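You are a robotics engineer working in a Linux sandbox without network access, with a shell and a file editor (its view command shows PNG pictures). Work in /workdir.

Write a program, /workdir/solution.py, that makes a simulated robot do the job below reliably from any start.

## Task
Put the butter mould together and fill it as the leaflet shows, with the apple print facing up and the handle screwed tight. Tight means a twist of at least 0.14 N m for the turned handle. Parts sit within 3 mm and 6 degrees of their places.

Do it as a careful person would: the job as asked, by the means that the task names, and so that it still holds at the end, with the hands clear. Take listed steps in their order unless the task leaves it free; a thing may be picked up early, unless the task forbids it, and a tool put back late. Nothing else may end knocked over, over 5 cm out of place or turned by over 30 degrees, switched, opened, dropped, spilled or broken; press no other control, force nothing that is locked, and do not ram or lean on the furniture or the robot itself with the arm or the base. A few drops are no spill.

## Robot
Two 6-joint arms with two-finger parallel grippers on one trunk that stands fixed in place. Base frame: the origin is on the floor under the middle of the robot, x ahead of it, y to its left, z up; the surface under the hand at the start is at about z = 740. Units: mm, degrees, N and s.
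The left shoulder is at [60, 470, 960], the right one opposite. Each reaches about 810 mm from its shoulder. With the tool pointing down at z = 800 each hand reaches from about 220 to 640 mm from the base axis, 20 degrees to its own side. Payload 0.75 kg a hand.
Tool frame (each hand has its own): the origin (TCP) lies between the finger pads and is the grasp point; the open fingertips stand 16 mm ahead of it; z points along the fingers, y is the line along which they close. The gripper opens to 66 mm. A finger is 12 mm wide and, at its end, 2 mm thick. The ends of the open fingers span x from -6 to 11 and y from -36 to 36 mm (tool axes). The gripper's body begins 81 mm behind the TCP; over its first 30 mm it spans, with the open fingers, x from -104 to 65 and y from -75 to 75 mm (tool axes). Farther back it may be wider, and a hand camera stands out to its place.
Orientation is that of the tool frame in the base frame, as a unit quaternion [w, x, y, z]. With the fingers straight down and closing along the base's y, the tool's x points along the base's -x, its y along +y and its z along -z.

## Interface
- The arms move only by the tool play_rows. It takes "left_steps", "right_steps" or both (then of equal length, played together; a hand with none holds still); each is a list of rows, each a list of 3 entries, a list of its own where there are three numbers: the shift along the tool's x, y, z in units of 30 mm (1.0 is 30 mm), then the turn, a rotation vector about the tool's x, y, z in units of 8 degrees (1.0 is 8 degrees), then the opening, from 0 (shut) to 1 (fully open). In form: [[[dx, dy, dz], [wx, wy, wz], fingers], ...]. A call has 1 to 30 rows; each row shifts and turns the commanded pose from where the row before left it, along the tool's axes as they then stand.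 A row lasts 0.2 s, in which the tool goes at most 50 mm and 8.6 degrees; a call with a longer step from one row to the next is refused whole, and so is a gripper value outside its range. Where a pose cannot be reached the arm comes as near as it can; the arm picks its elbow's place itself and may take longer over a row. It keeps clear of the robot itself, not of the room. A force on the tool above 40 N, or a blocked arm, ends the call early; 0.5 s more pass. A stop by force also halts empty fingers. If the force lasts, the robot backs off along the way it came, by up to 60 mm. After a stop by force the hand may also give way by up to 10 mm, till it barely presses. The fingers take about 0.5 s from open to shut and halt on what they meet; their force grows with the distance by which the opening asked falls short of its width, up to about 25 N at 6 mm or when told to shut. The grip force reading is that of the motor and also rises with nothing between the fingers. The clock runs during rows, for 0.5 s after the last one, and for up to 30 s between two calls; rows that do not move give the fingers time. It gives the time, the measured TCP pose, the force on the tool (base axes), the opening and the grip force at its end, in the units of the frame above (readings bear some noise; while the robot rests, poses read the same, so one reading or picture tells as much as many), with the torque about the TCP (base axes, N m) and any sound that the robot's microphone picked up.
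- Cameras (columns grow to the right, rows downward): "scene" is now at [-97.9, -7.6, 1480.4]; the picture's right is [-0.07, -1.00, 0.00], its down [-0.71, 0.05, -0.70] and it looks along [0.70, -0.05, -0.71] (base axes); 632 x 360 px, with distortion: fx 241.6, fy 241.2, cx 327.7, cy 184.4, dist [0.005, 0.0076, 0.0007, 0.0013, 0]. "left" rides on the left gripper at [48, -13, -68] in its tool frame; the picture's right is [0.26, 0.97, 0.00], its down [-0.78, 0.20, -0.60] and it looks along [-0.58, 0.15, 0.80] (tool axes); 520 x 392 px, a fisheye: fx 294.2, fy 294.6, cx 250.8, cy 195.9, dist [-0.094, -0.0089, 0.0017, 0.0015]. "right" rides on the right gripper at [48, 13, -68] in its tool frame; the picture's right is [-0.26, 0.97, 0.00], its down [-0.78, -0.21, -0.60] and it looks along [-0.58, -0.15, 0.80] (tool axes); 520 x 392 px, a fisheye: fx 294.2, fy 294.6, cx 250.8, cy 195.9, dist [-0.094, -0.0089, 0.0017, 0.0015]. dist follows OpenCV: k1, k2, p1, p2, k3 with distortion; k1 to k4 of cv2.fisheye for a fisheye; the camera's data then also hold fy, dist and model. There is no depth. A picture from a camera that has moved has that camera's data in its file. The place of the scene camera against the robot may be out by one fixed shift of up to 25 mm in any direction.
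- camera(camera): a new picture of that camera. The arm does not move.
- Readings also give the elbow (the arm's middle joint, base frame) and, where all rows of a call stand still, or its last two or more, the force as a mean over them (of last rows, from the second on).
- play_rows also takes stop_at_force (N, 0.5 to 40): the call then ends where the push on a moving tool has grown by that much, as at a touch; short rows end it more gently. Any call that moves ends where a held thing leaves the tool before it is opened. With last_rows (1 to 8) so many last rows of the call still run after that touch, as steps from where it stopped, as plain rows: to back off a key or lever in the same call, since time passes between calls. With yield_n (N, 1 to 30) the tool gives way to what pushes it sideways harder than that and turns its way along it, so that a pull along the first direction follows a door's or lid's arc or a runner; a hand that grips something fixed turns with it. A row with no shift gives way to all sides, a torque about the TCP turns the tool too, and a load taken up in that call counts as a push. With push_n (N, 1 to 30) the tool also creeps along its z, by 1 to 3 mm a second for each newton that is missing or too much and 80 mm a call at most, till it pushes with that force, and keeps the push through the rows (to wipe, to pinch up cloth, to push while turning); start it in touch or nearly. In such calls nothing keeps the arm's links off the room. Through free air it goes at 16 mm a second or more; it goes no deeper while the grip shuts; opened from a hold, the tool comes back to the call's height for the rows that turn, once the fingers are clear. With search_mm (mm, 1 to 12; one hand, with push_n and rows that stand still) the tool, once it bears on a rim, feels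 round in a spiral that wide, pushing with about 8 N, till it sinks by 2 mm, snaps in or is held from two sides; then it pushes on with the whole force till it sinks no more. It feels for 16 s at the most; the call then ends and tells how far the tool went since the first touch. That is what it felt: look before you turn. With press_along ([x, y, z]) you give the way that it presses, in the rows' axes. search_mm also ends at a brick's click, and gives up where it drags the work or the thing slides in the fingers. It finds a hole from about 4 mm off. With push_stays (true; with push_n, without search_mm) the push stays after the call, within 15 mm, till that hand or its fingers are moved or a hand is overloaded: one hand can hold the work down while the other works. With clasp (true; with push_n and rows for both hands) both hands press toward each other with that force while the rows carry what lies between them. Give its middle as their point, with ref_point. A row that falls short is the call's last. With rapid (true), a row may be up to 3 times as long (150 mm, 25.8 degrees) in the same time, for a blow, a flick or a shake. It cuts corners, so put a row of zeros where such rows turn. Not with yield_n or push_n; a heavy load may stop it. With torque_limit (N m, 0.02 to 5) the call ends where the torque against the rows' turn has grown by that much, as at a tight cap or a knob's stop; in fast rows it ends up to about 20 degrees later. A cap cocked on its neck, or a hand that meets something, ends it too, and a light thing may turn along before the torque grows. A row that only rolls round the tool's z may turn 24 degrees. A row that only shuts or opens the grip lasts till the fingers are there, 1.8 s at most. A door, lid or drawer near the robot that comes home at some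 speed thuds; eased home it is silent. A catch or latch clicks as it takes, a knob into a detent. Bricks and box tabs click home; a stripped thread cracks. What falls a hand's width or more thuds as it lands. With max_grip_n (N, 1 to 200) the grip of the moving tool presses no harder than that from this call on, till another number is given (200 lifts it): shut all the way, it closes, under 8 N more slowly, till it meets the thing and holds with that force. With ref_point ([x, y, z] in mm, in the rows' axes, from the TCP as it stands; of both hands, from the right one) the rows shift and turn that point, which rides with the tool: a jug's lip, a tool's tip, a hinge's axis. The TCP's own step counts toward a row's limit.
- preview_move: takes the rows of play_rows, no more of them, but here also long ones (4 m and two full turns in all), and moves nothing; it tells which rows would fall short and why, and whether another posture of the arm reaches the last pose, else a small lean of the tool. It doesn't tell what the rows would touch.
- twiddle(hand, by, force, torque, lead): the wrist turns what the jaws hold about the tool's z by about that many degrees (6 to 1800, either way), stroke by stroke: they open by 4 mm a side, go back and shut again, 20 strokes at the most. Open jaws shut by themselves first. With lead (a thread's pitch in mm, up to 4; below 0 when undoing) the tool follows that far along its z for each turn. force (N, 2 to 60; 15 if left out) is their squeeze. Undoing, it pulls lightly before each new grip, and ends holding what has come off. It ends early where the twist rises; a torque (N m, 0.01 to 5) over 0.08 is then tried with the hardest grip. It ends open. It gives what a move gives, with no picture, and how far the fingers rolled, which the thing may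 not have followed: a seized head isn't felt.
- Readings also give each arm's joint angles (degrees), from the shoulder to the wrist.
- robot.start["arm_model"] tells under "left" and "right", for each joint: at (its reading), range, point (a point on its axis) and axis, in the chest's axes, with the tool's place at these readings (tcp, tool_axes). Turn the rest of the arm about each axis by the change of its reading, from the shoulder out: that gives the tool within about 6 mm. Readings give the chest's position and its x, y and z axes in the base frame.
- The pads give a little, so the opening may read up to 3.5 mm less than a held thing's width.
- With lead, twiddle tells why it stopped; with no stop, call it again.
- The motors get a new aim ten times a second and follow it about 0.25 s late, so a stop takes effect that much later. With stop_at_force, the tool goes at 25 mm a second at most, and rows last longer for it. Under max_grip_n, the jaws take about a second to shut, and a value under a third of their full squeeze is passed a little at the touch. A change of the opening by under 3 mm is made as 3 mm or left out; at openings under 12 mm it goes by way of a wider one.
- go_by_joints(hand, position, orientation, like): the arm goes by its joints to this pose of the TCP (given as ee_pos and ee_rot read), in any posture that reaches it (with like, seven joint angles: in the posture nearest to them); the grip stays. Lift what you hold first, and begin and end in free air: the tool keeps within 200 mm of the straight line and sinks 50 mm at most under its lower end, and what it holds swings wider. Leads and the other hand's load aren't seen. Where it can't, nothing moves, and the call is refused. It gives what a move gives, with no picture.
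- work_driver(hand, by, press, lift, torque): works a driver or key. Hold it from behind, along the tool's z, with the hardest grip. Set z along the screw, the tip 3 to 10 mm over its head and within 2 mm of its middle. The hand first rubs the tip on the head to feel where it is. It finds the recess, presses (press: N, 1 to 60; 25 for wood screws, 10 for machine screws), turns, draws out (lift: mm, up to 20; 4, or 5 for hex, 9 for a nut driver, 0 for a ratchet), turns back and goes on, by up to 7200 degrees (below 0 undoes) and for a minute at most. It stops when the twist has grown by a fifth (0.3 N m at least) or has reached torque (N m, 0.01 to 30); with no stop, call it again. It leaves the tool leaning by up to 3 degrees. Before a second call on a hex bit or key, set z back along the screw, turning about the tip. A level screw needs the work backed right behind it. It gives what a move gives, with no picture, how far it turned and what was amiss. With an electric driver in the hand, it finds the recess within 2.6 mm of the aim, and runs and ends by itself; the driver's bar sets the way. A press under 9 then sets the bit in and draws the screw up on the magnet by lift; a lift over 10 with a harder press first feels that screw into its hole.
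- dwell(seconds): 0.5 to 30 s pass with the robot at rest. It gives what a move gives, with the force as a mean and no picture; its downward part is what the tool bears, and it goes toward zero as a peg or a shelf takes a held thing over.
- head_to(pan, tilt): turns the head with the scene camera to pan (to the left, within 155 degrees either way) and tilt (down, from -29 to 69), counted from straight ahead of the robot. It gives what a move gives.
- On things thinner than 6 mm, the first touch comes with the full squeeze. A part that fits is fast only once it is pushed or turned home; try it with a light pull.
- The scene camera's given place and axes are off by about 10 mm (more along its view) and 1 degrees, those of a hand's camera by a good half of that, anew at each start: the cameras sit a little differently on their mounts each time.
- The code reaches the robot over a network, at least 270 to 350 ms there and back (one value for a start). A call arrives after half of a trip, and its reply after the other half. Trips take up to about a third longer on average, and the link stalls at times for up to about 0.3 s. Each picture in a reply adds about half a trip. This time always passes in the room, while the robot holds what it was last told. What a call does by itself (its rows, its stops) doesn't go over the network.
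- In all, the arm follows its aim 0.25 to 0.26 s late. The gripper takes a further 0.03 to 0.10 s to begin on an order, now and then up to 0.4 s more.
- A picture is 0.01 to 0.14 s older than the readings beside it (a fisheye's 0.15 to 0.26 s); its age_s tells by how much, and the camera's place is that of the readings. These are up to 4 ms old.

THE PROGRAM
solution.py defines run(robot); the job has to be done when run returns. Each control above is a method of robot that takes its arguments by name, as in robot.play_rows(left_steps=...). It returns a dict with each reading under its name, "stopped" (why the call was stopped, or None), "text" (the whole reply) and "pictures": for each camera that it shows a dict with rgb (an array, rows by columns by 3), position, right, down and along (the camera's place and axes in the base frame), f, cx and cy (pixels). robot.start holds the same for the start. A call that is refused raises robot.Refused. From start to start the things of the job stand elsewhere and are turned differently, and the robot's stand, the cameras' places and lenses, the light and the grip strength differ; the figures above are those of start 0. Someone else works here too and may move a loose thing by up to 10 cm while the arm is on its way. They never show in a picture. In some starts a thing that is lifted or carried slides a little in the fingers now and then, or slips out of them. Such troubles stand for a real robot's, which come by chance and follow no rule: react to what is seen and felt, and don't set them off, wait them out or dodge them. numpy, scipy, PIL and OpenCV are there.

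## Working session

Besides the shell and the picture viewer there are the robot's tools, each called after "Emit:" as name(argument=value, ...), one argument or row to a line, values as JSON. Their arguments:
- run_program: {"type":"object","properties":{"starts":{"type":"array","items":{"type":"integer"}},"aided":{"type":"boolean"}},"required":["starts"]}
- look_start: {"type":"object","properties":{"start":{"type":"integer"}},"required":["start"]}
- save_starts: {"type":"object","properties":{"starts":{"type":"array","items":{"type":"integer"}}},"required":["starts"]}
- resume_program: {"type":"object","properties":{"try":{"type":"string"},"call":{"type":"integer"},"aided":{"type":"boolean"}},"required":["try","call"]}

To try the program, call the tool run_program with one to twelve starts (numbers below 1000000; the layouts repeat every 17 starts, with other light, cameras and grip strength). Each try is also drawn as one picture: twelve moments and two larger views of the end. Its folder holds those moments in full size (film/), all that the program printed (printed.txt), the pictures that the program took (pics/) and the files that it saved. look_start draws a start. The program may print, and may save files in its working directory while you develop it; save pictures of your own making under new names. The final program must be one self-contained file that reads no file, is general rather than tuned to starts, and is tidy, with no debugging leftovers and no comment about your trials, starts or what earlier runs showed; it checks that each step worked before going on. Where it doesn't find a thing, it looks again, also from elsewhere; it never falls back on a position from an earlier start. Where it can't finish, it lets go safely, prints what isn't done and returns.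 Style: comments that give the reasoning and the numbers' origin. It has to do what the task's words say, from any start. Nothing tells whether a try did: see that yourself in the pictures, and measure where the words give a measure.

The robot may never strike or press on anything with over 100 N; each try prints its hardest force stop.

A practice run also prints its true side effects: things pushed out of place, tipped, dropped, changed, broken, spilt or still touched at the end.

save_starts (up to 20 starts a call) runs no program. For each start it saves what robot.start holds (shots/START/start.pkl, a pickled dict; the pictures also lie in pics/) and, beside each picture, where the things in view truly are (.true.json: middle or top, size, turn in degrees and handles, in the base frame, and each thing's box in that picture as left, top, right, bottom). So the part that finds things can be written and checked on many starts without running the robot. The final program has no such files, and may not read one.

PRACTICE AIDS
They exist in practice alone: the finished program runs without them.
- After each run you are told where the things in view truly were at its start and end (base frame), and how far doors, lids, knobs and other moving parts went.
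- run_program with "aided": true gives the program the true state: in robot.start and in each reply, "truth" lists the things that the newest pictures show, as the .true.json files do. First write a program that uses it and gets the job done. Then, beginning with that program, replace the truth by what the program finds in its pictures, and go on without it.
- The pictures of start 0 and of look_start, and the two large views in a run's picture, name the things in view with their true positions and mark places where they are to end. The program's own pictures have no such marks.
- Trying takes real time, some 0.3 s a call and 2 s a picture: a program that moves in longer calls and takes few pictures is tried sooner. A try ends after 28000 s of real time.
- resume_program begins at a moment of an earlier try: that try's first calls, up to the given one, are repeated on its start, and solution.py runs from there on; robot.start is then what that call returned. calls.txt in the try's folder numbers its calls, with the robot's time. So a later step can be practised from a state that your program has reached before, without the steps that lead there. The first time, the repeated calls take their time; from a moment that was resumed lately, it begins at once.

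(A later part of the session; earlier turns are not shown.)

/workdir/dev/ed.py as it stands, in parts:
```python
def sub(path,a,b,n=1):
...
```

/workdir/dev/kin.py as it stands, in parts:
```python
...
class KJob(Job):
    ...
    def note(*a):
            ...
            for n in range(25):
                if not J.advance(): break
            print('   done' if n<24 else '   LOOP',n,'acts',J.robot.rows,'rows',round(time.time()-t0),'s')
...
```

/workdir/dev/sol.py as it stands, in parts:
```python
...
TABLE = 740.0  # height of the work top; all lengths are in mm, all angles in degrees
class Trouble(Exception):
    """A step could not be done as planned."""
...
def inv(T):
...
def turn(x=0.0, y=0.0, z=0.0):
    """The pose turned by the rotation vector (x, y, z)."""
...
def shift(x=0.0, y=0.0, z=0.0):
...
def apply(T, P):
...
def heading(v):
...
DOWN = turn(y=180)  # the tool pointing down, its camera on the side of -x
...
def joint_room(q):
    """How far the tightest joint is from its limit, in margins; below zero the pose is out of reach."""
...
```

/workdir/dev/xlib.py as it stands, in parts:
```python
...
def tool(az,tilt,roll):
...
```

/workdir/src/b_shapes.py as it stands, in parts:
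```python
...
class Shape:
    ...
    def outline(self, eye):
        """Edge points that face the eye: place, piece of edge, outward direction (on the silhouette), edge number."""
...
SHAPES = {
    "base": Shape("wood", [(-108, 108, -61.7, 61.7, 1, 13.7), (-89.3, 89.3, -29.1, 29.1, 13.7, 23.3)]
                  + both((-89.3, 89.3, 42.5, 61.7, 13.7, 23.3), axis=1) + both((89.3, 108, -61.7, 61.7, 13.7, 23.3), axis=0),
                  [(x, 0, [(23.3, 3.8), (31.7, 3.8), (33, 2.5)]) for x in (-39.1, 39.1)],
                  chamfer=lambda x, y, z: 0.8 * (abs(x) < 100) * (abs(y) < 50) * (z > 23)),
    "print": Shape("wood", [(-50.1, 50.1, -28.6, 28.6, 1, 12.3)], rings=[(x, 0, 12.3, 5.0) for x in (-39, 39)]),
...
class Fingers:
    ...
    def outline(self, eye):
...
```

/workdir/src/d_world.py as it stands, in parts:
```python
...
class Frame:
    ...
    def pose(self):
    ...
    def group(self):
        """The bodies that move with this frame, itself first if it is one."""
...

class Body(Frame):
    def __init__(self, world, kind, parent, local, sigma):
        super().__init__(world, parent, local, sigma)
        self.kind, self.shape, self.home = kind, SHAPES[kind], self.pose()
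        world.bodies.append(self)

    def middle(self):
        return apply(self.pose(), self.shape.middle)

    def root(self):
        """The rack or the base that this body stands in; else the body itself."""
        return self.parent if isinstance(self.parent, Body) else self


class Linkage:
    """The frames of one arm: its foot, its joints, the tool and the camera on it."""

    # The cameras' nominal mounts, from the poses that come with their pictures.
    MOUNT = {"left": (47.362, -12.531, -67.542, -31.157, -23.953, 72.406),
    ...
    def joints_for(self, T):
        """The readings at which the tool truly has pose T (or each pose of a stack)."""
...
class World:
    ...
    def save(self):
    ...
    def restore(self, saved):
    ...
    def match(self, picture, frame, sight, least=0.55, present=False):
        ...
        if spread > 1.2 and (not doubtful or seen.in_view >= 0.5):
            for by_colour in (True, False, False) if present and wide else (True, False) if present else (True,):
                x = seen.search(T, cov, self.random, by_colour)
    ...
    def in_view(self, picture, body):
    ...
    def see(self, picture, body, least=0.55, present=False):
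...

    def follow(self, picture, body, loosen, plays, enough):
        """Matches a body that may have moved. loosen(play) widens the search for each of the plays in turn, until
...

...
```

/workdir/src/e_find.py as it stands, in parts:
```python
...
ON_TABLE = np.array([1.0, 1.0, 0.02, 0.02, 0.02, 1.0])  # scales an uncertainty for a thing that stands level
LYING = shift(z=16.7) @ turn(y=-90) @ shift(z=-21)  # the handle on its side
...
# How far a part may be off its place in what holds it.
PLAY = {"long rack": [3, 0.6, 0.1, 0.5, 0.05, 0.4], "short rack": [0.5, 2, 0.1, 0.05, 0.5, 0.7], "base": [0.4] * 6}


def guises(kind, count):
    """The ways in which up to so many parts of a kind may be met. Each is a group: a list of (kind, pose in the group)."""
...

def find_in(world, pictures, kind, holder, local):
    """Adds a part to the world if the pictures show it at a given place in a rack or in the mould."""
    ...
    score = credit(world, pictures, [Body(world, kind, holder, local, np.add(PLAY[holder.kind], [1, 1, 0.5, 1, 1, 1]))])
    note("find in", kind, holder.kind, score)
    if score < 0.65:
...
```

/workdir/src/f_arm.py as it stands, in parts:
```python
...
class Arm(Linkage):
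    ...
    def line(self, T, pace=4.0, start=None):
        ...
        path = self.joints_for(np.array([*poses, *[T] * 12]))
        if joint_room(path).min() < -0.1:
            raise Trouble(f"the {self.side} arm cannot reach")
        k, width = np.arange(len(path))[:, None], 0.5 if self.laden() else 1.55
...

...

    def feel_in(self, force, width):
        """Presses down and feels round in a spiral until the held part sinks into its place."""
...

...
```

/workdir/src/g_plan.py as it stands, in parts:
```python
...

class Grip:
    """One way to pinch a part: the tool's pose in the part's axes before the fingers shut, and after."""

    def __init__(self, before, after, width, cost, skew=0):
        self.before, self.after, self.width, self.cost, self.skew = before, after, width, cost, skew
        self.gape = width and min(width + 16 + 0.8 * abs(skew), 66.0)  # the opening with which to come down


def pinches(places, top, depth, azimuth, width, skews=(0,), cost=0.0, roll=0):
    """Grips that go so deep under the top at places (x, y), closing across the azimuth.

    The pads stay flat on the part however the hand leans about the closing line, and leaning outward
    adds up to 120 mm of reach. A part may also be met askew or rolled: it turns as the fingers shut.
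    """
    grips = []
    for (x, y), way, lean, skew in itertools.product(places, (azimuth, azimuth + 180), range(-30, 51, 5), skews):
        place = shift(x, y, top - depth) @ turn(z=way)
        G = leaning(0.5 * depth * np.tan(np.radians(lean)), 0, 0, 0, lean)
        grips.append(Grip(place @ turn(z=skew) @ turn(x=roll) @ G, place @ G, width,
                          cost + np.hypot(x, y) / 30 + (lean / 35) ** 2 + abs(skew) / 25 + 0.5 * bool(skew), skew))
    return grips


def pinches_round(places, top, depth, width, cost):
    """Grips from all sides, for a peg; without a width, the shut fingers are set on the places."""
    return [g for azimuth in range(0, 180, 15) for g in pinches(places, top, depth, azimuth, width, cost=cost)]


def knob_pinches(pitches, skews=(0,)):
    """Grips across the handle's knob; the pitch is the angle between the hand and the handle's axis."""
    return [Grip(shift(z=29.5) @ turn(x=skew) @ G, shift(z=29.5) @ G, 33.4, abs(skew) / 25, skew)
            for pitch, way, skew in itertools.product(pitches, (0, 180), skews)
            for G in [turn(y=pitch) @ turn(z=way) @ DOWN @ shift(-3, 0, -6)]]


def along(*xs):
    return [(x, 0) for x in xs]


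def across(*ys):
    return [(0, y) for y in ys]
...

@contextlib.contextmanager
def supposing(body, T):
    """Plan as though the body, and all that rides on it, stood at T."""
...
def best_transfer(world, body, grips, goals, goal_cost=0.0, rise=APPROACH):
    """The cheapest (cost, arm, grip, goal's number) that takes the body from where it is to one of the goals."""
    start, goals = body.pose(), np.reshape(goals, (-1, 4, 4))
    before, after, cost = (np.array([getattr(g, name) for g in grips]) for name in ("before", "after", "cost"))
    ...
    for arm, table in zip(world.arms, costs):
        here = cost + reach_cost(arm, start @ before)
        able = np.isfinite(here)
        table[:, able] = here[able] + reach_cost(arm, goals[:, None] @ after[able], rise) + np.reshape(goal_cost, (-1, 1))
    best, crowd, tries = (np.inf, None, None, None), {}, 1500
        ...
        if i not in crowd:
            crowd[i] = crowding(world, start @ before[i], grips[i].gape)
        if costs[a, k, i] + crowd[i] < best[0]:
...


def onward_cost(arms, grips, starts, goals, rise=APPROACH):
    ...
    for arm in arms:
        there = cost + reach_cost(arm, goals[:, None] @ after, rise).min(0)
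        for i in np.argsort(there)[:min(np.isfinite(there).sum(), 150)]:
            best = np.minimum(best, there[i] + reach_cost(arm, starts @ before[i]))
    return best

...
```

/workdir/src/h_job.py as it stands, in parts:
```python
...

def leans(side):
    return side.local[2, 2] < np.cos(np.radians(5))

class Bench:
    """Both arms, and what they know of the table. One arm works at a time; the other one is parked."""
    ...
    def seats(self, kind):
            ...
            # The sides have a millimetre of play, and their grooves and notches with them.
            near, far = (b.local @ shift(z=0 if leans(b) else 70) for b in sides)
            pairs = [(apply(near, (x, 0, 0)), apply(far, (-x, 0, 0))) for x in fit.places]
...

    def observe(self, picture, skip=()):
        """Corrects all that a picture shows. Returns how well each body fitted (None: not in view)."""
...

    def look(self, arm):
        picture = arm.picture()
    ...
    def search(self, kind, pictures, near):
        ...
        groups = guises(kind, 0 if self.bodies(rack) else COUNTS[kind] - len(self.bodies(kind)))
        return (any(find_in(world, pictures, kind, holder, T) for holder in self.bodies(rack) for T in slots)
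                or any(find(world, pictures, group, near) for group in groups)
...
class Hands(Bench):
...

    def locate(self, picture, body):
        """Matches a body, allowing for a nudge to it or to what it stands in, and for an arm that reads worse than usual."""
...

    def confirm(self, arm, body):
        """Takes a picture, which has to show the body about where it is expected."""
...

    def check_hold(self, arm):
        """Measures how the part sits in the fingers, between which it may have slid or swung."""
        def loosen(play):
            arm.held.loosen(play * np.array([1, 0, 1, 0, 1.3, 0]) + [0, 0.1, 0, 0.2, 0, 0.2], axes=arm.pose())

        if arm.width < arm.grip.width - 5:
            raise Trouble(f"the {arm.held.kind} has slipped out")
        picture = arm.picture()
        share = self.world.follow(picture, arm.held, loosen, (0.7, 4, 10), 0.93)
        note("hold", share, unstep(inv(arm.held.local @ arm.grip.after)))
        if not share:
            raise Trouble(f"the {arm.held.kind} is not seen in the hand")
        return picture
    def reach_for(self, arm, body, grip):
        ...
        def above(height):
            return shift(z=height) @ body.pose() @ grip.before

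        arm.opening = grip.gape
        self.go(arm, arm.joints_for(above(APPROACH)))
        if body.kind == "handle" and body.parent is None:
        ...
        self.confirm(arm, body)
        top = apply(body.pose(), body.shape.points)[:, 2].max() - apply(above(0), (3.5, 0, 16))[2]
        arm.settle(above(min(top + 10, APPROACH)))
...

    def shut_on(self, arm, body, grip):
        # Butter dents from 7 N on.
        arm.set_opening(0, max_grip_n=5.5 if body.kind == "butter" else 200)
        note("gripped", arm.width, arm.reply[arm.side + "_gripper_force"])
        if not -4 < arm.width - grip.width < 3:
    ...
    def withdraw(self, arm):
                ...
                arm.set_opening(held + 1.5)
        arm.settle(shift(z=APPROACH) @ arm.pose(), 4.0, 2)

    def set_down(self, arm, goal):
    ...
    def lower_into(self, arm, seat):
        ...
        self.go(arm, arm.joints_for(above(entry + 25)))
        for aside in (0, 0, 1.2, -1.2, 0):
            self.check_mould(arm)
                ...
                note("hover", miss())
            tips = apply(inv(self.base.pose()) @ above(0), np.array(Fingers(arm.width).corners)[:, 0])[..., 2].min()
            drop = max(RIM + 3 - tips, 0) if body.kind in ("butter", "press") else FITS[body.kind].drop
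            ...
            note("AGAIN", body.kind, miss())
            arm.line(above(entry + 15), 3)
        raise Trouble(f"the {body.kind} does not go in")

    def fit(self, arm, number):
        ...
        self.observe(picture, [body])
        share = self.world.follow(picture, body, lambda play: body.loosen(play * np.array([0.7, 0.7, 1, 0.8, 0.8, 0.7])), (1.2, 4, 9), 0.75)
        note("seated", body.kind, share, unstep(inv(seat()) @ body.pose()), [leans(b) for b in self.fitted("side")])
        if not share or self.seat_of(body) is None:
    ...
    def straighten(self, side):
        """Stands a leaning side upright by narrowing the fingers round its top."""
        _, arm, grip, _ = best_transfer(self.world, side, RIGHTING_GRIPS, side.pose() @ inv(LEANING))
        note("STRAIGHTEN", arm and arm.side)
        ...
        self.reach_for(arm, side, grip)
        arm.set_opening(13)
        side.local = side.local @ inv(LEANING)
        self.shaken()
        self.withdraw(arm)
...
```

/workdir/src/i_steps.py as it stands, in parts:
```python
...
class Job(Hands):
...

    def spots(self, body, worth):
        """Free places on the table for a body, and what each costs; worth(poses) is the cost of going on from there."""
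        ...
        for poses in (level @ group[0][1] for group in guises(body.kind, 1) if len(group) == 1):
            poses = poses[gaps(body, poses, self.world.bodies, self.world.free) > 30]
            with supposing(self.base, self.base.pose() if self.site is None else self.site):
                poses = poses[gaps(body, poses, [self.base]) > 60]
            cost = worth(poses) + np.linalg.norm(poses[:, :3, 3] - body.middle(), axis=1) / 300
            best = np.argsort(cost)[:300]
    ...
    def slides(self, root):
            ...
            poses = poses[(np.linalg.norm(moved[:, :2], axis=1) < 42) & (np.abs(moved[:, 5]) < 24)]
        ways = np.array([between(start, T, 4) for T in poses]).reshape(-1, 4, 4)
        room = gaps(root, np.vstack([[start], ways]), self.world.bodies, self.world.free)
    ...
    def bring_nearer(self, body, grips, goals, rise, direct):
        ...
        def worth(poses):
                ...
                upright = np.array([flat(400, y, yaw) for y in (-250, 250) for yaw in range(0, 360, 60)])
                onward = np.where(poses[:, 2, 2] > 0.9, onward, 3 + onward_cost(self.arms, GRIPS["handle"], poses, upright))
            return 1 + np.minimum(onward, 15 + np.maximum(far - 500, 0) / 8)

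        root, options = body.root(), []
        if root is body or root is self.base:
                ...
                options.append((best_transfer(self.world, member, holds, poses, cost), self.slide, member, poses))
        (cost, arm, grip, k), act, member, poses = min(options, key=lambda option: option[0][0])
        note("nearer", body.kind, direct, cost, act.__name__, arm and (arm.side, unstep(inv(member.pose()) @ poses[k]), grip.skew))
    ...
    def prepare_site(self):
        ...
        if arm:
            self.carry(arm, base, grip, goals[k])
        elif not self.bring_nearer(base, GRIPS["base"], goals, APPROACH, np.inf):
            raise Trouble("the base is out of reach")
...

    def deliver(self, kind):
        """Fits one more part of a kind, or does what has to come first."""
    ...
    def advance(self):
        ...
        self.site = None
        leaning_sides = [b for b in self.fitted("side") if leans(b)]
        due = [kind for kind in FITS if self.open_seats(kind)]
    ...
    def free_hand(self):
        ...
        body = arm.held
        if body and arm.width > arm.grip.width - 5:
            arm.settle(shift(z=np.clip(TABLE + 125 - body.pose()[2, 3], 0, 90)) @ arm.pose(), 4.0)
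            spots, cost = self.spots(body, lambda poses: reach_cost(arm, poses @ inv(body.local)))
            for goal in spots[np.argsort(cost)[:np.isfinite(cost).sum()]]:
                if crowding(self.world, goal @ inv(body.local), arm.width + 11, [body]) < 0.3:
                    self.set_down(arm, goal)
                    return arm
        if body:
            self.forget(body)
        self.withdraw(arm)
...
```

View /workdir/tmp/a.png

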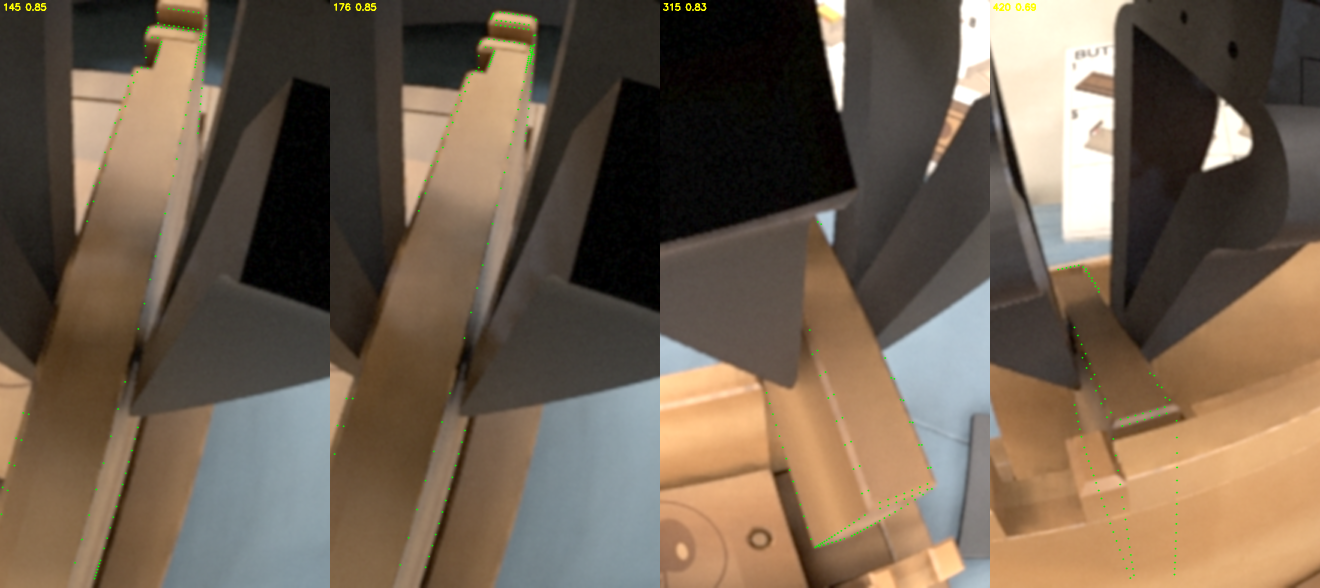

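```bash
cd /workdir/dev && cp -r ../src ../tmp/src_bak1 && python - <<'E'
from ed import *
# ---- world
f='src/d_world.py'
between(f,"class Body(Frame):","    def middle(self):",'''class Body(Frame):
    def __init__(self, world, kind, parent, local, sigma):
        super().__init__(world, parent, local, sigma)
        self.kind, self.shape, self.home, self.lean = kind, SHAPES[kind], self.pose(), 0
        world.bodies.append(self)

    def tilt(self, lean):
        """How a board's pose changes as it tips about one edge of its foot."""
        return shift(z=0.09 * abs(lean)) @ (turn(x=lean) if self.kind == "side" else turn(y=lean))

    def set_lean(self, lean):
        self.local, self.lean = self.local @ inv(self.tilt(self.lean)) @ self.tilt(lean), lean

    def upright(self):
        """The pose without the lean, which is where shutting fingers bring a board."""
        return self.pose() @ inv(self.tilt(self.lean))

''')
between(f,"    def follow(self, picture, body, loosen","    def observe(self",'''    def follow(self, picture, body, suppose, guesses, enough):
        """Matches a body that may have moved, trying suppose(guess) for each guess until the fit is good enough.
        guesses tells by how much better each one has to fit. Returns the share of edges found."""
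        before, best = self.save(), (0.0, 0.0, None)
        for guess in sorted(guesses, key=guesses.get):
            suppose(guess)
            share = self.see(picture, body, 0.55 + 1.2 * guesses[guess], present=True) or 0.0
            if share - guesses[guess] > best[0]:
                best = share - guesses[guess], share, self.save()
            self.restore(before)
            if best[1] >= enough:
                break
        self.restore(best[2] or before)
        return best[1]

''')
sub(f,"for by_colour in (True, False, False) if present and wide else (True, False) if present else (True,):","for by_colour in (True, False) if present else (True,):")
# ---- find
f='src/e_find.py'
sub(f,'''"base": [0.4] * 6}
''','''"base": [0.4] * 6}
# The leans at which a board comes to rest: against either rail of a rack's slot, or outward in the base's.
LEANS = {"long rack": (0, 13, -13), "short rack": (0, 13, -13), "base": (0, 9)}
''')
between(f,"def find_in(","    note(\"find in\"",'''def find_in(world, pictures, kind, holder, local, lean=0):
    """Adds a part to the world if the pictures show it at a given place in a rack or in the mould."""
    before = world.save()
    body = Body(world, kind, holder, local, np.add(PLAY[holder.kind], [1, 1, 0.5, 1, 1, 1]))
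    body.set_lean(lean)
    score = credit(world, pictures, [body])
''')
# ---- arm
f='src/f_arm.py'
sub(f,"        if joint_room(path).min() < -0.1:\n","        if joint_room(path).min() < min(joint_room(self.q), 0) - 0.1:\n")
sub(f,"    def feel_in(self",'''    def rise(self, height):
        """Goes straight up; at the end of the arm's reach, up and back."""
        T = shift(z=height) @ self.pose()
        if joint_room(self.joints_for(between(self.pose(), T, 5))).min() > -0.05:
            self.settle(T, 4.0, 2)
        else:
            self.sweep([within_reach(self, T, 0)], 6.0)

    def feel_in(self''')
# ---- plan
f='src/g_plan.py'
between(f,"class Grip:","@contextlib.contextmanager\ndef supposing",'''class Grip:
    """One way to pinch a part: the tool's pose in the part's axes before the fingers shut, and after.

    bend is the elbow's angle under which the part's weight begins to read as an overload.
    """

    def __init__(self, before, after, width, cost, skew=0, bend=0):
        self.before, self.after, self.width, self.cost, self.skew, self.bend = before, after, width, cost, skew, bend

    def gape(self, body):
        """The opening with which to come down."""
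        return self.width and min(self.width + 16 + 0.8 * abs(self.skew) + 2.2 * abs(body.lean), 66.0)


def pinches(top, depth, azimuth, width, offsets=(0,), skews=(0,), cost=0.0, roll=0, bend=0, centre=(0, 0)):
    """Grips that go so deep under the top and close across the azimuth. The offsets from the centre
    count away from the hand's camera; the first is the best.

    The pads stay flat on the part however the hand leans about the closing line, and leaning outward
    adds up to 120 mm of reach. A part may also be met askew or rolled: it turns as the fingers shut.
    """
    grips = []
    for offset, way, lean, skew in itertools.product(offsets, (azimuth, azimuth + 180), range(-30, 51, 5), skews):
        place = shift(*centre, top - depth) @ turn(z=way) @ shift(offset)
        G = leaning(0.5 * depth * np.tan(np.radians(lean)), 0, 0, 0, lean)
        price = cost + abs(offset - offsets[0]) / 30 + (lean / 35) ** 2 + abs(skew) / 25 + 0.5 * bool(skew)
        grips.append(Grip(place @ turn(z=skew) @ turn(x=roll) @ G, place @ G, width, price, skew, bend))
    return grips


def pinches_round(xs, top, depth, width, cost):
    """Grips from all sides, for pegs; without a width, the shut fingers are set on the places."""
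    return [g for x in xs for azimuth in range(0, 180, 15) for g in pinches(top, depth, azimuth, width, cost=cost, centre=(x, 0))]


def pinches_lying(a, b, cost):
    """Grips on the lying handle, squarely between two points (z, radius) on opposite sides of its outline."""
    pairs = [apply(LYING, [(0, s * a[1], a[0]), (0, -s * b[1], b[0])])[:, :2] for s in (1, -1)[:1 + bool(a[1])]]
    return [Grip(inv(LYING) @ g.before, inv(LYING) @ g.after, g.width, g.cost) for A, B in pairs
            for g in pinches(LYING[2, 3] + 7, 14, heading(A - B) + 90, np.linalg.norm(A - B), cost=cost, centre=(A + B) / 2)]


# Across the handle's knob, at any pitch between the hand and the handle's axis: these can stand it up.
KNOB_GRIPS = [Grip(G, G, 33.4, 0.0) for pitch, way in itertools.product(np.arange(40, 141, 2.5), (0, 180))
              for G in [shift(z=29.5) @ turn(y=pitch) @ turn(z=way) @ DOWN @ shift(-3, 0, -6)]]
SCREWING_GRIPS = [Grip(G, G, 33.4, 0.0) for way in range(0, 360, 15) for G in [shift(z=29.5) @ turn(z=way) @ DOWN]]
# Grips that carry a part. The base is taken by the ridge between its slots. Sides and clamps are
# taken off their middle, so that the camera has a groove or an end in view and can tell if they slide.
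GRIPS = {
    "base": pinches(23.5, 7.5, 0, 58, (0, -20, 20), bend=65),
    "print": pinches(12, 9.5, 0, 57, (0, -20, 20, -35, 35))
    + [g for roll in (-4, 4) for g in pinches(12, 8.5, 0, 57, (0, -20, 20, -35, 35), cost=1.5, roll=roll)],
    "side": pinches(76, 28, 0, 12, (-24, -36, -14), (0, -12, 12)),
    "end": pinches(66, 22, 90, 10, (0, -10)) + pinches(66, 14, 90, 10, (0, -10), (0, -15, 15), 0.5),
    "clamp": pinches(37, 10.5, 90, 10, (-16, -31), (0, -15, 15, -30, 30, -45, 45)),
    "butter": pinches(44, 12, 0, 54, (0, -12, 12), bend=45),
    "press": pinches(16, 8, 0, 56.5, (0, -20, 20)) + pinches_round([0], 30, 11, 7.5, 1.5),
    "handle": KNOB_GRIPS + pinches_lying((42, 0), (0, 0), 0.5),
}
# Holds that are good enough for sliding a thing along the table. The print board can be hooked by a hole.
SLIDING_GRIPS = {
    **GRIPS,
    "base": pinches(23.5, 7.5, 0, 58, (0, -20, 20, -60, 60, -78, 78)) + pinches_round([-39, 39], 33, 7, 7.5, 2.5),
    "print": GRIPS["print"] + pinches_round([-39, 39], 12.8, 0, 0, 1.3),
    "end": GRIPS["end"] + pinches(66, 14, 90, 10, (0, -10), (-25, 25), 0.5),
    "handle": GRIPS["handle"] + pinches_lying((36.9, 16.7), (22.4, 16.7), 1.0) + pinches_lying((36.9, 16.7), (0, 12.8), 1.5),
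}
APPROACH = 45.0  # a grip or a seat is come to from this far above


def reach_cost(arm, T, rise=APPROACH, bend=0):
    """The cost of working at and above each tool pose: it rises toward the joints' limits and is infinite at them."""
    q, above = arm.joints_for(T), arm.joints_for(shift(z=max(rise, APPROACH)) @ T)
    room, strain = np.minimum(joint_room(q), joint_room(above)), np.maximum(bend - np.minimum(q, above)[..., 2], 0)
    return np.where(room > 0.08, 2 * (1 - np.minimum(room, 1)) ** 2 + (strain / 7) ** 1.5, np.inf)


''')
sub(f,"start, goals = body.pose(), np.reshape(goals, (-1, 4, 4))","start, goals, bend = body.upright(), np.reshape(goals, (-1, 4, 4)), grips[0].bend")
sub(f,"here = cost + reach_cost(arm, start @ before)","here = cost + reach_cost(arm, start @ before, APPROACH, bend)")
sub(f,"goals[:, None] @ after[able], rise)","goals[:, None] @ after[able], rise, bend)")
sub(f,"grips[i].gape)","grips[i].gape(body))")
sub(f,"goals[:, None] @ after, rise).min(0)","goals[:, None] @ after, rise, grips[0].bend).min(0)")
sub(f,"reach_cost(arm, starts @ before[i]))","reach_cost(arm, starts @ before[i], APPROACH, grips[0].bend))")
# ---- job
f='src/h_job.py'
between(f,"def leans(side):","class Bench:","")
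sub(f,"shift(z=0 if leans(b) else 70)","shift(z=0 if b.lean else 70)")
between(f,"    def observe(self, picture, skip=()):","    def look(self, arm):",'''    def leans(self, body):
        """The leans that a body may have; a clamp keeps the sides upright."""
        holder = getattr(body.parent, "kind", None)
        return (0,) if holder == "base" and (body.kind != "side" or self.fitted("clamp")) else LEANS.get(holder, (0,))

    def locate(self, picture, body, plays=(0, 3, 10), enough=0.75):
        """Matches a body, allowing for a lean, for a nudge to it or to what it stands in, and for an arm that
        reads worse than usual. Returns how well it fitted."""
        def suppose(guess):
            play, lean = guess
            picture.arm.tool.loosen(min(play, 3) * np.array([1, 1, 1, 0.15, 0.15, 0.15]))
            body.root().loosen(play * ON_TABLE * [1, 1, 1, 1, 1, 0.7], axes=pose(None, body.root().middle()))
            if body.parent:
                body.loosen(min(play, 2) * np.array([0.5, 0.5, 0.3, 1.5, 1.5, 0.5]))
            if len(leans) > 1:
                loose = np.array([0.1, 0.2, 0, 0.7, 0, 0.1] if body.kind == "side" else [0.2, 0.1, 0, 0, 0.7, 0.1])
                body.loosen(loose * (1 if lean == body.lean or body.parent.kind == "base" else 3))
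            body.set_lean(lean)

        leans = self.leans(body)
        guesses = {(play, lean): 0.05 * (k + (lean != body.lean)) for k, play in enumerate(plays) for lean in leans}
        return self.world.follow(picture, body, suppose, guesses, enough)

    def observe(self, picture, skip=()):
        """Corrects all that a picture shows. Returns how well each body fitted (None: not in view)."""
        boards = [b for b in self.world.bodies if b not in skip and len(self.leans(b)) > 1]
        seen = {b: self.locate(picture, b, [0], 0.85) for b in boards if self.world.in_view(picture, b)}
        return {**seen, **self.world.observe(picture, [*skip, *seen])}

''')
sub(f,'''any(find_in(world, pictures, kind, holder, T) for holder in self.bodies(rack) for T in slots)''','''any(find_in(world, pictures, kind, holder, T, lean) for holder in self.bodies(rack) for lean in LEANS[rack] for T in slots)''')
between(f,'''    def locate(self, picture, body):''',"    def confirm(self","")
between(f,"    def check_hold(self, arm):","        note(\"hold\"",'''    def check_hold(self, arm):
        """Measures how the part sits in the fingers, between which it may have slid or swung."""
        def suppose(slid):
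            arm.held.local = shift(slid or 0) @ arm.held.local
            arm.held.loosen([0.7, 0.1, 0.7, 0.2, 0.9, 0.2] if slid is None else [2.5, 0.1, 6, 0.2, 4, 0.2], axes=arm.pose())

        if arm.width < arm.grip.width - 5:
            raise Trouble(f"the {arm.held.kind} has slipped out")
        # Few edges tell a board's place along its length, so each stretch of it is searched by itself.
        picture, guesses = arm.picture(), {None: 0, **{slid: 0.03 + abs(slid) / 600 for slid in range(-12, 13, 4)}}
        share = self.world.follow(picture, arm.held, suppose, guesses, 0.93)
''')
sub(f,"return shift(z=height) @ body.pose() @ grip.before\n\n        arm.opening = grip.gape\n","return shift(z=height) @ body.upright() @ grip.before\n\n        arm.opening = grip.gape(body)\n")
sub(f,'''        top = apply(body.pose(), body.shape.points)''','''        arm.opening = grip.gape(body)
        top = apply(body.pose(), body.shape.points)''')
sub(f,'''        # Butter dents from 7 N on.
        arm.set_opening(0, max_grip_n=5.5 if body.kind == "butter" else 200)
''','''        if grip.skew or body.lean:
            self.ease_shut(arm, body, grip)
        arm.set_opening(0, max_grip_n=5.5 if body.kind == "butter" else 200)  # butter dents from 7 N on
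''')
sub(f,"    def shut_on(self",'''    def ease_shut(self, arm, body, grip):
        """Narrows the fingers step by step, so that they turn a board square and upright without flinging it."""
        for width in np.arange(grip.width + 1, arm.opening - 3, 4)[::-1]:
            arm.set_opening(width)
        body.set_lean(0)

    def shut_on(self''')
sub(f,"        arm.settle(shift(z=APPROACH) @ arm.pose(), 4.0, 2)\n","        arm.rise(APPROACH)\n")
between(f,"        for aside in (0, 0, 1.2, -1.2, 0):","            tips = apply(",'''        for aside in (0, 0, 1.2, -1.2):
            self.check_mould(arm)
            note("wait", miss())
            for height, within in [(entry + 11, 1.2)] + [(entry + 5, 0.9)] * 3:
                arm.settle(above(height, aside), within)
                self.check_mould(arm)
                note("hover", miss())
                if within < 1 and (np.abs(miss() - [aside, 0, height, 0, 0, 0]) < [1.5, 1.5, 3.5, 3, 2, 2]).all():
                    break
''')
sub(f,"            arm.line(above(entry + 15), 3)\n","            arm.rise(max(entry + 15 - miss()[2], 10))\n")
sub(f,'''lambda play: body.loosen(play * np.array([0.7, 0.7, 1, 0.8, 0.8, 0.7])), (1.2, 4, 9), 0.75)''','''lambda play: body.loosen(play * np.array([0.7, 0.7, 1, 0.8, 0.8, 0.7])),
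                                  {1.2: 0, 4: 0.05, 9: 0.1}, 0.75)''')
sub(f,"[leans(b) for b in","[b.lean for b in")
sub(f,"best_transfer(self.world, side, RIGHTING_GRIPS, side.pose() @ inv(LEANING))","best_transfer(self.world, side, pinches(76, 20, 0, 12, (0, -20, 20)), side.upright())")
sub(f,'''        arm.set_opening(13)
        side.local = side.local @ inv(LEANING)
''','''        self.ease_shut(arm, side, grip)
''')
# ---- steps
f='src/i_steps.py'
sub(f,'''onward_cost(self.arms, GRIPS["handle"], poses, upright)''','''onward_cost(self.arms, KNOB_GRIPS, poses, upright)''')
between(f,"        root, options = body.root(), []","        (cost, arm, grip, k), act",'''        def gainful(poses):
            cost = worth(poses)
            return np.where(cost < limit, cost, np.inf)

        now = worth(body.upright()[None])[0]
        root, options, limit = body.root(), [], min(direct, now - 1 if now > 15 else np.inf)
        if root is body or root is self.base:
            spots, cost = self.spots(body, gainful)
            options.append((best_transfer(self.world, body, GRIPS[body.kind], spots, cost), self.carry, body, spots))
        if root is body or "rack" in root.kind:
            slides = self.slides(root) @ inv(root.pose())
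            cost = gainful(slides @ body.upright()) + (2 if root is body and root is not self.base else 0)
            for member in root.group()[root is not body:]:
                poses = slides @ member.upright()
                options.append((best_transfer(self.world, member, SLIDING_GRIPS[member.kind], poses, cost), self.slide, member, poses))
''')
sub(f,'''        ways = np.array([between(start''','''        elif self.site is not None and root is not self.base:
            poses = self.off_site(root, poses)
        ways = np.array([between(start''')
between(f,"            poses = poses[gaps(body, poses, self.world.bodies, self.world.free) > 30]","            cost = worth(poses) +","            poses = self.off_site(body, poses[gaps(body, poses, self.world.bodies, self.world.free) > 30])\n")
sub(f,"    def spots(self, body, worth):",'''    def off_site(self, body, poses):
        """The poses at which a body leaves room round the mould, where it stands or is to stand."""
        with supposing(self.base, self.base.pose() if self.site is None else self.site):
            return poses[gaps(body, poses, [self.base]) > 60]

    def spots(self, body, worth):''')
between(f,"        if arm:\n            self.carry(arm, base","    def deliver(",'''        if cost > 5 and self.bring_nearer(base, GRIPS["base"], goals, APPROACH, cost):
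            return True
        if not arm:
            raise Trouble("the base is out of reach")
        self.carry(arm, base, grip, goals[k])
        return True

''')
sub(f,'''if leans(b)]''','''if b.lean]''')
between(f,"        if body and arm.width > arm.grip.width - 5:","        if body:\n",'''        if body and arm.width > arm.grip.width - 5:
            spots, cost = self.spots(body, lambda poses: reach_cost(arm, poses @ inv(body.local), APPROACH, arm.grip.bend))
            cost += [3 * crowding(self.world, goal @ inv(body.local), arm.width + 11, [body]) for goal in spots]
            if np.isfinite(cost).any():
                arm.rise(np.clip(TABLE + 125 - body.pose()[2, 3], 0, 90))
                self.set_down(arm, spots[cost.argmin()])
                return arm
''')
E
sh b.sh && sed -i 's/J.advance(): break/J.advance(): break/' kin.py && (python kin.py 0 1 2 3 4 5 6 7 8 > ../tmp/o1 2>&1 & python kin.py 9 10 11 12 13 14 15 16 > ../tmp/o2 2>&1; wait); cat ../tmp/o1 ../tmp/o2 | cut -c1-150
```

```text
layout 0
   site 19 [300.0 -40.0 90.0] 1.54 ['butter']
   nearer butter inf 1.43 carry right [-126.7 10.8 0.0 0.0 0.0 -77.0] 0
   site 19 [300.0 -40.0 90.0] 1.54 []
   nearer base inf 4.08 slide right [-28.7 74.7 0.0 0.0 0.0 -20.0] 0
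   site 19 [300.0 -40.0 90.0] 1.54 []
   nearer side inf 1.57 slide left [20.0 -36.7 0.0 0.0 0.0 23.0] 0
   nearer handle inf 4.5 carry right [-0.3 -33.7 -96.3 -141.0 0.0 -0.0] 0
   nearer handle inf 1.06 carry right [-16.7 0.0 21.0 127.3 0.0 127.3] 0
   done 17 acts 3471 rows 9 s
layout 1
   site 312 [360.0 20.0 165.0] 2.26 []
   nearer end inf 4.7 slide right [-37.5 4.7 0.0 0.0 0.0 -23.0] -25
   plan clamp 2.38 left [-0.0 -17.9 44.6 -110.4 110.4 29.6] 15
   plan butter 2.15 right [14.6 -0.0 49.7 -169.1 0.0 61.6] 0
   nearer handle inf 1.87 carry right [-17.0 4.8 36.9 -34.4 85.1 -34.4] 0
   done 14 acts 3064 rows 6 s
layout 2
   site 205 [340.0 0.0 0.0] 1.63 ['print']
   nearer print inf 1.54 carry left [129.9 94.1 0.0 0.0 0.0 92.0] 0
   site 205 [340.0 0.0 0.0] 1.63 []
   nearer base 8.62 3.81 slide left [90.6 -78.7 0.0 0.0 0.0 20.0] 0
   site 205 [340.0 0.0 0.0] 1.63 []
   plan clamp 3.22 right [0.0 8.0 41.1 -110.4 -110.4 -29.6] -45
   nearer handle inf 1.95 carry right [-17.0 -5.3 16.0 -92.8 50.4 -92.8] 0
   done 15 acts 3147 rows 9 s
layout 3
   site 19 [300.0 -40.0 90.0] 1.54 []
   plan print 4.89 left [-42.2 0.0 19.0 177.3 -0.0 31.3] 0
   nearer print 4.89 4.56 slide left [-31.3 73.6 0.0 0.0 0.0 0.0] 0
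   plan end 2.47 right [-0.0 -8.4 61.7 -104.1 104.1 37.9] 0
   nearer handle inf 5.15 carry right [-0.3 139.0 -13.9 -50.0 0.0 -0.0] 0
   nearer handle inf 1.89 carry right [-16.7 -0.0 21.0 110.4 29.6 110.4] 0
   done 15 acts 3204 rows 8 s
layout 4
   site 205 [340.0 0.0 0.0] 1.63 []
   nearer handle inf 6.6 carry right [-0.3 158.6 -28.9 -37.0 0.0 -0.0] 0
   nearer handle inf 1.07 carry right [-16.7 0.0 21.0 127.3 0.0 127.3] 0
   done 14 acts 3041 rows 7 s
layout 5
   site 19 [300.0 -40.0 90.0] 1.54 []
   plan print 3.45 left [39.5 0.0 19.6 -0.0 -175.0 -0.0] 0
   plan clamp 4.93 right [0.0 19.2 44.2 104.1 104.1 -37.9] -45
   nearer handle inf 1.09 carry right [-17.0 -17.7 30.0 -115.2 22.4 -115.2] 0
   done 13 acts 2983 rows 7 s
layout 6
   site 358 [380.0 -40.0 135.0] 1.74 []
   plan side 4.05 left [32.9 -0.0 66.1 -173.9 0.0 46.6] 12
   nearer side 4.05 1.6 slide left [-5.9 -34.0 0.0 0.0 0.0 23.0] 0
   plan clamp 2.93 right [0.0 17.1 44.6 113.4 113.4 -25.1] -30
   nearer handle inf 6.0 slide right [0.0 -48.6 -67.0 -40.0 0.0 -0.0] 0
   nearer handle inf 1.92 carry right [-17.0 6.1 17.6 100.2 42.5 100.2] 0
   done 15 acts 3162 rows 9 s
layout 7
   site 31 [300.0 -20.0 90.0] 1.87 []
   plan end 3.82 right [-0.0 -1.7 69.7 -104.1 104.1 37.9] -15
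   nearer end 3.82 2.41 slide right [-34.7 -5.4 0.0 0.0 0.0 -23.0] 0
   plan clamp 3.47 right [-0.0 -33.6 44.5 -107.3 107.3 33.8] 30
   plan clamp 2.43 left [-0.0 -34.2 44.2 -104.1 104.1 37.9] 0
   nearer handle inf 1.08 carry right [-17.0 10.5 34.6 -111.6 27.8 -111.6] 0
   done 14 acts 3139 rows 7 s
layout 8
   site 19 [300.0 -40.0 90.0] 1.56 ['butter']
   nearer butter inf 1.52 carry left [113.2 -84.9 0.0 0.0 0.0 58.0] 0
   site 19 [300.0 -40.0 90.0] 1.56 []
   nearer base 5.95 3.01 slide left [-97.1 70.5 0.0 0.0 0.0 0.0] 0
   site 19 [300.0 -40.0 90.0] 1.56 []
   nearer handle inf 1.06 carry right [-17.0 1.1 27.3 -91.4 51.7 -91.4] 0
   done 15 acts 3181 rows 6 s
layout 9
   site 19 [300.0 -40.0 90.0] 1.56 []
   plan end 3.35 right [-0.0 -1.7 69.7 -104.1 104.1 37.9] -15
   nearer end 3.35 2.49 slide right [-10.9 -27.5 0.0 0.0 0.0 -23.0] 0
   plan clamp 2.55 right [-0.0 -34.2 44.2 -104.1 104.1 37.9] 0
   nearer handle inf 4.39 carry right [-0.3 48.1 -86.1 -147.0 0.0 -0.0] 0
   nearer handle inf 1.06 carry right [-16.7 -0.0 21.0 127.3 0.0 127.3] 0
   done 15 acts 3214 rows 8 s
layout 10
   site 229 [340.0 40.0 0.0] 2.75 ['print']
   nearer print inf 2.23 carry left [-322.9 165.4 0.0 0.0 0.0 70.0] 0
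   site 229 [340.0 40.0 0.0] 2.75 []
   plan end 5.59 right [-0.0 -11.7 68.8 -97.5 97.5 45.5] -15
   nearer end 5.59 4.33 slide right [-31.5 -11.5 0.0 0.0 0.0 -23.0] 0
   nearer handle inf 4.02 carry right [-0.3 -6.4 24.7 52.0 -0.0 0.0] 0
   nearer handle inf 2.64 carry right [-16.7 -0.0 21.0 -23.5 87.8 -23.5] 0
   done 16 acts 3350 rows 9 s
layout 11
   site 55 [300.0 20.0 90.0] 2.47 []
   nearer handle inf 2.45 carry right [-17.0 48.4 192.3 -98.9 44.0 -98.9] 0
   done 13 acts 3032 rows 7 s
layout 12
   site 205 [340.0 0.0 0.0] 1.63 ['butter']
   nearer butter inf 1.55 carry right [55.4 153.6 0.0 0.0 0.0 -23.0] 0
   site 205 [340.0 0.0 0.0] 1.63 []
   plan end 4.68 right [-0.0 -11.8 69.3 -100.8 100.8 41.8] -15
   nearer end 4.68 4.08 slide right [-27.6 -16.5 0.0 0.0 0.0 -23.0] 0
   plan clamp 4.22 left [-0.0 -19.2 44.2 -104.1 104.1 37.9] -45
   nearer handle inf 1.34 carry right [-17.0 18.0 26.5 119.3 15.7 119.3] 0
   done 15 acts 3271 rows 8 s
layout 13
   site 19 [300.0 -40.0 90.0] 1.54 ['print', 'butter']
   nearer print inf 1.35 carry left [-2.7 -99.1 0.0 0.0 0.0 175.0] 0
   site 19 [300.0 -40.0 90.0] 1.54 ['butter']
   nearer butter inf 1.72 carry right [185.8 77.2 0.0 0.0 0.0 -10.0] 0
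   site 19 [300.0 -40.0 90.0] 1.54 []
   plan end 4.15 right [-0.0 -1.4 70.0 -107.3 107.3 33.8] -15
   nearer end 4.15 1.45 slide right [-37.7 6.1 0.0 0.0 0.0 -23.0] 0
   nearer handle inf 6.0 slide right [0.0 -11.0 10.1 40.0 -0.0 0.0] 0
   nearer handle inf 1.74 carry right [-17.0 -5.1 3.5 6.3 89.8 6.3] 0
   done 17 acts 3499 rows 12 s
layout 14
   site 213 [340.0 0.0 120.0] 1.6 []
   nearer handle inf 1.1 carry right [-17.0 1.7 11.3 58.9 75.3 58.9] 0
   done 13 acts 2932 rows 6 s
layout 15
   site 19 [300.0 -40.0 90.0] 1.54 ['butter']
   nearer butter inf 1.71 carry right [21.6 211.1 0.0 0.0 0.0 -8.0] 0
   site 19 [300.0 -40.0 90.0] 1.54 []
   nearer handle inf 1.67 carry right [-17.0 -68.9 78.9 -31.3 86.0 -31.3] 0
   done 14 acts 3180 rows 8 s
layout 16
   site 19 [300.0 -40.0 90.0] 1.54 []
   plan print 5.7 right [-38.3 0.0 21.5 0.0 145.0 0.0] 0
   nearer print 5.7 6.1 slide left [24.9 117.4 0.0 0.0 0.0 40.0] 0
   plan clamp 3.17 right [0.0 18.6 44.5 107.3 107.3 -33.8] -30
   nearer handle inf 1.08 carry right [-17.0 -14.2 26.7 21.2 88.2 21.2] 0
   done 14 acts 3031 rows 7 s
```

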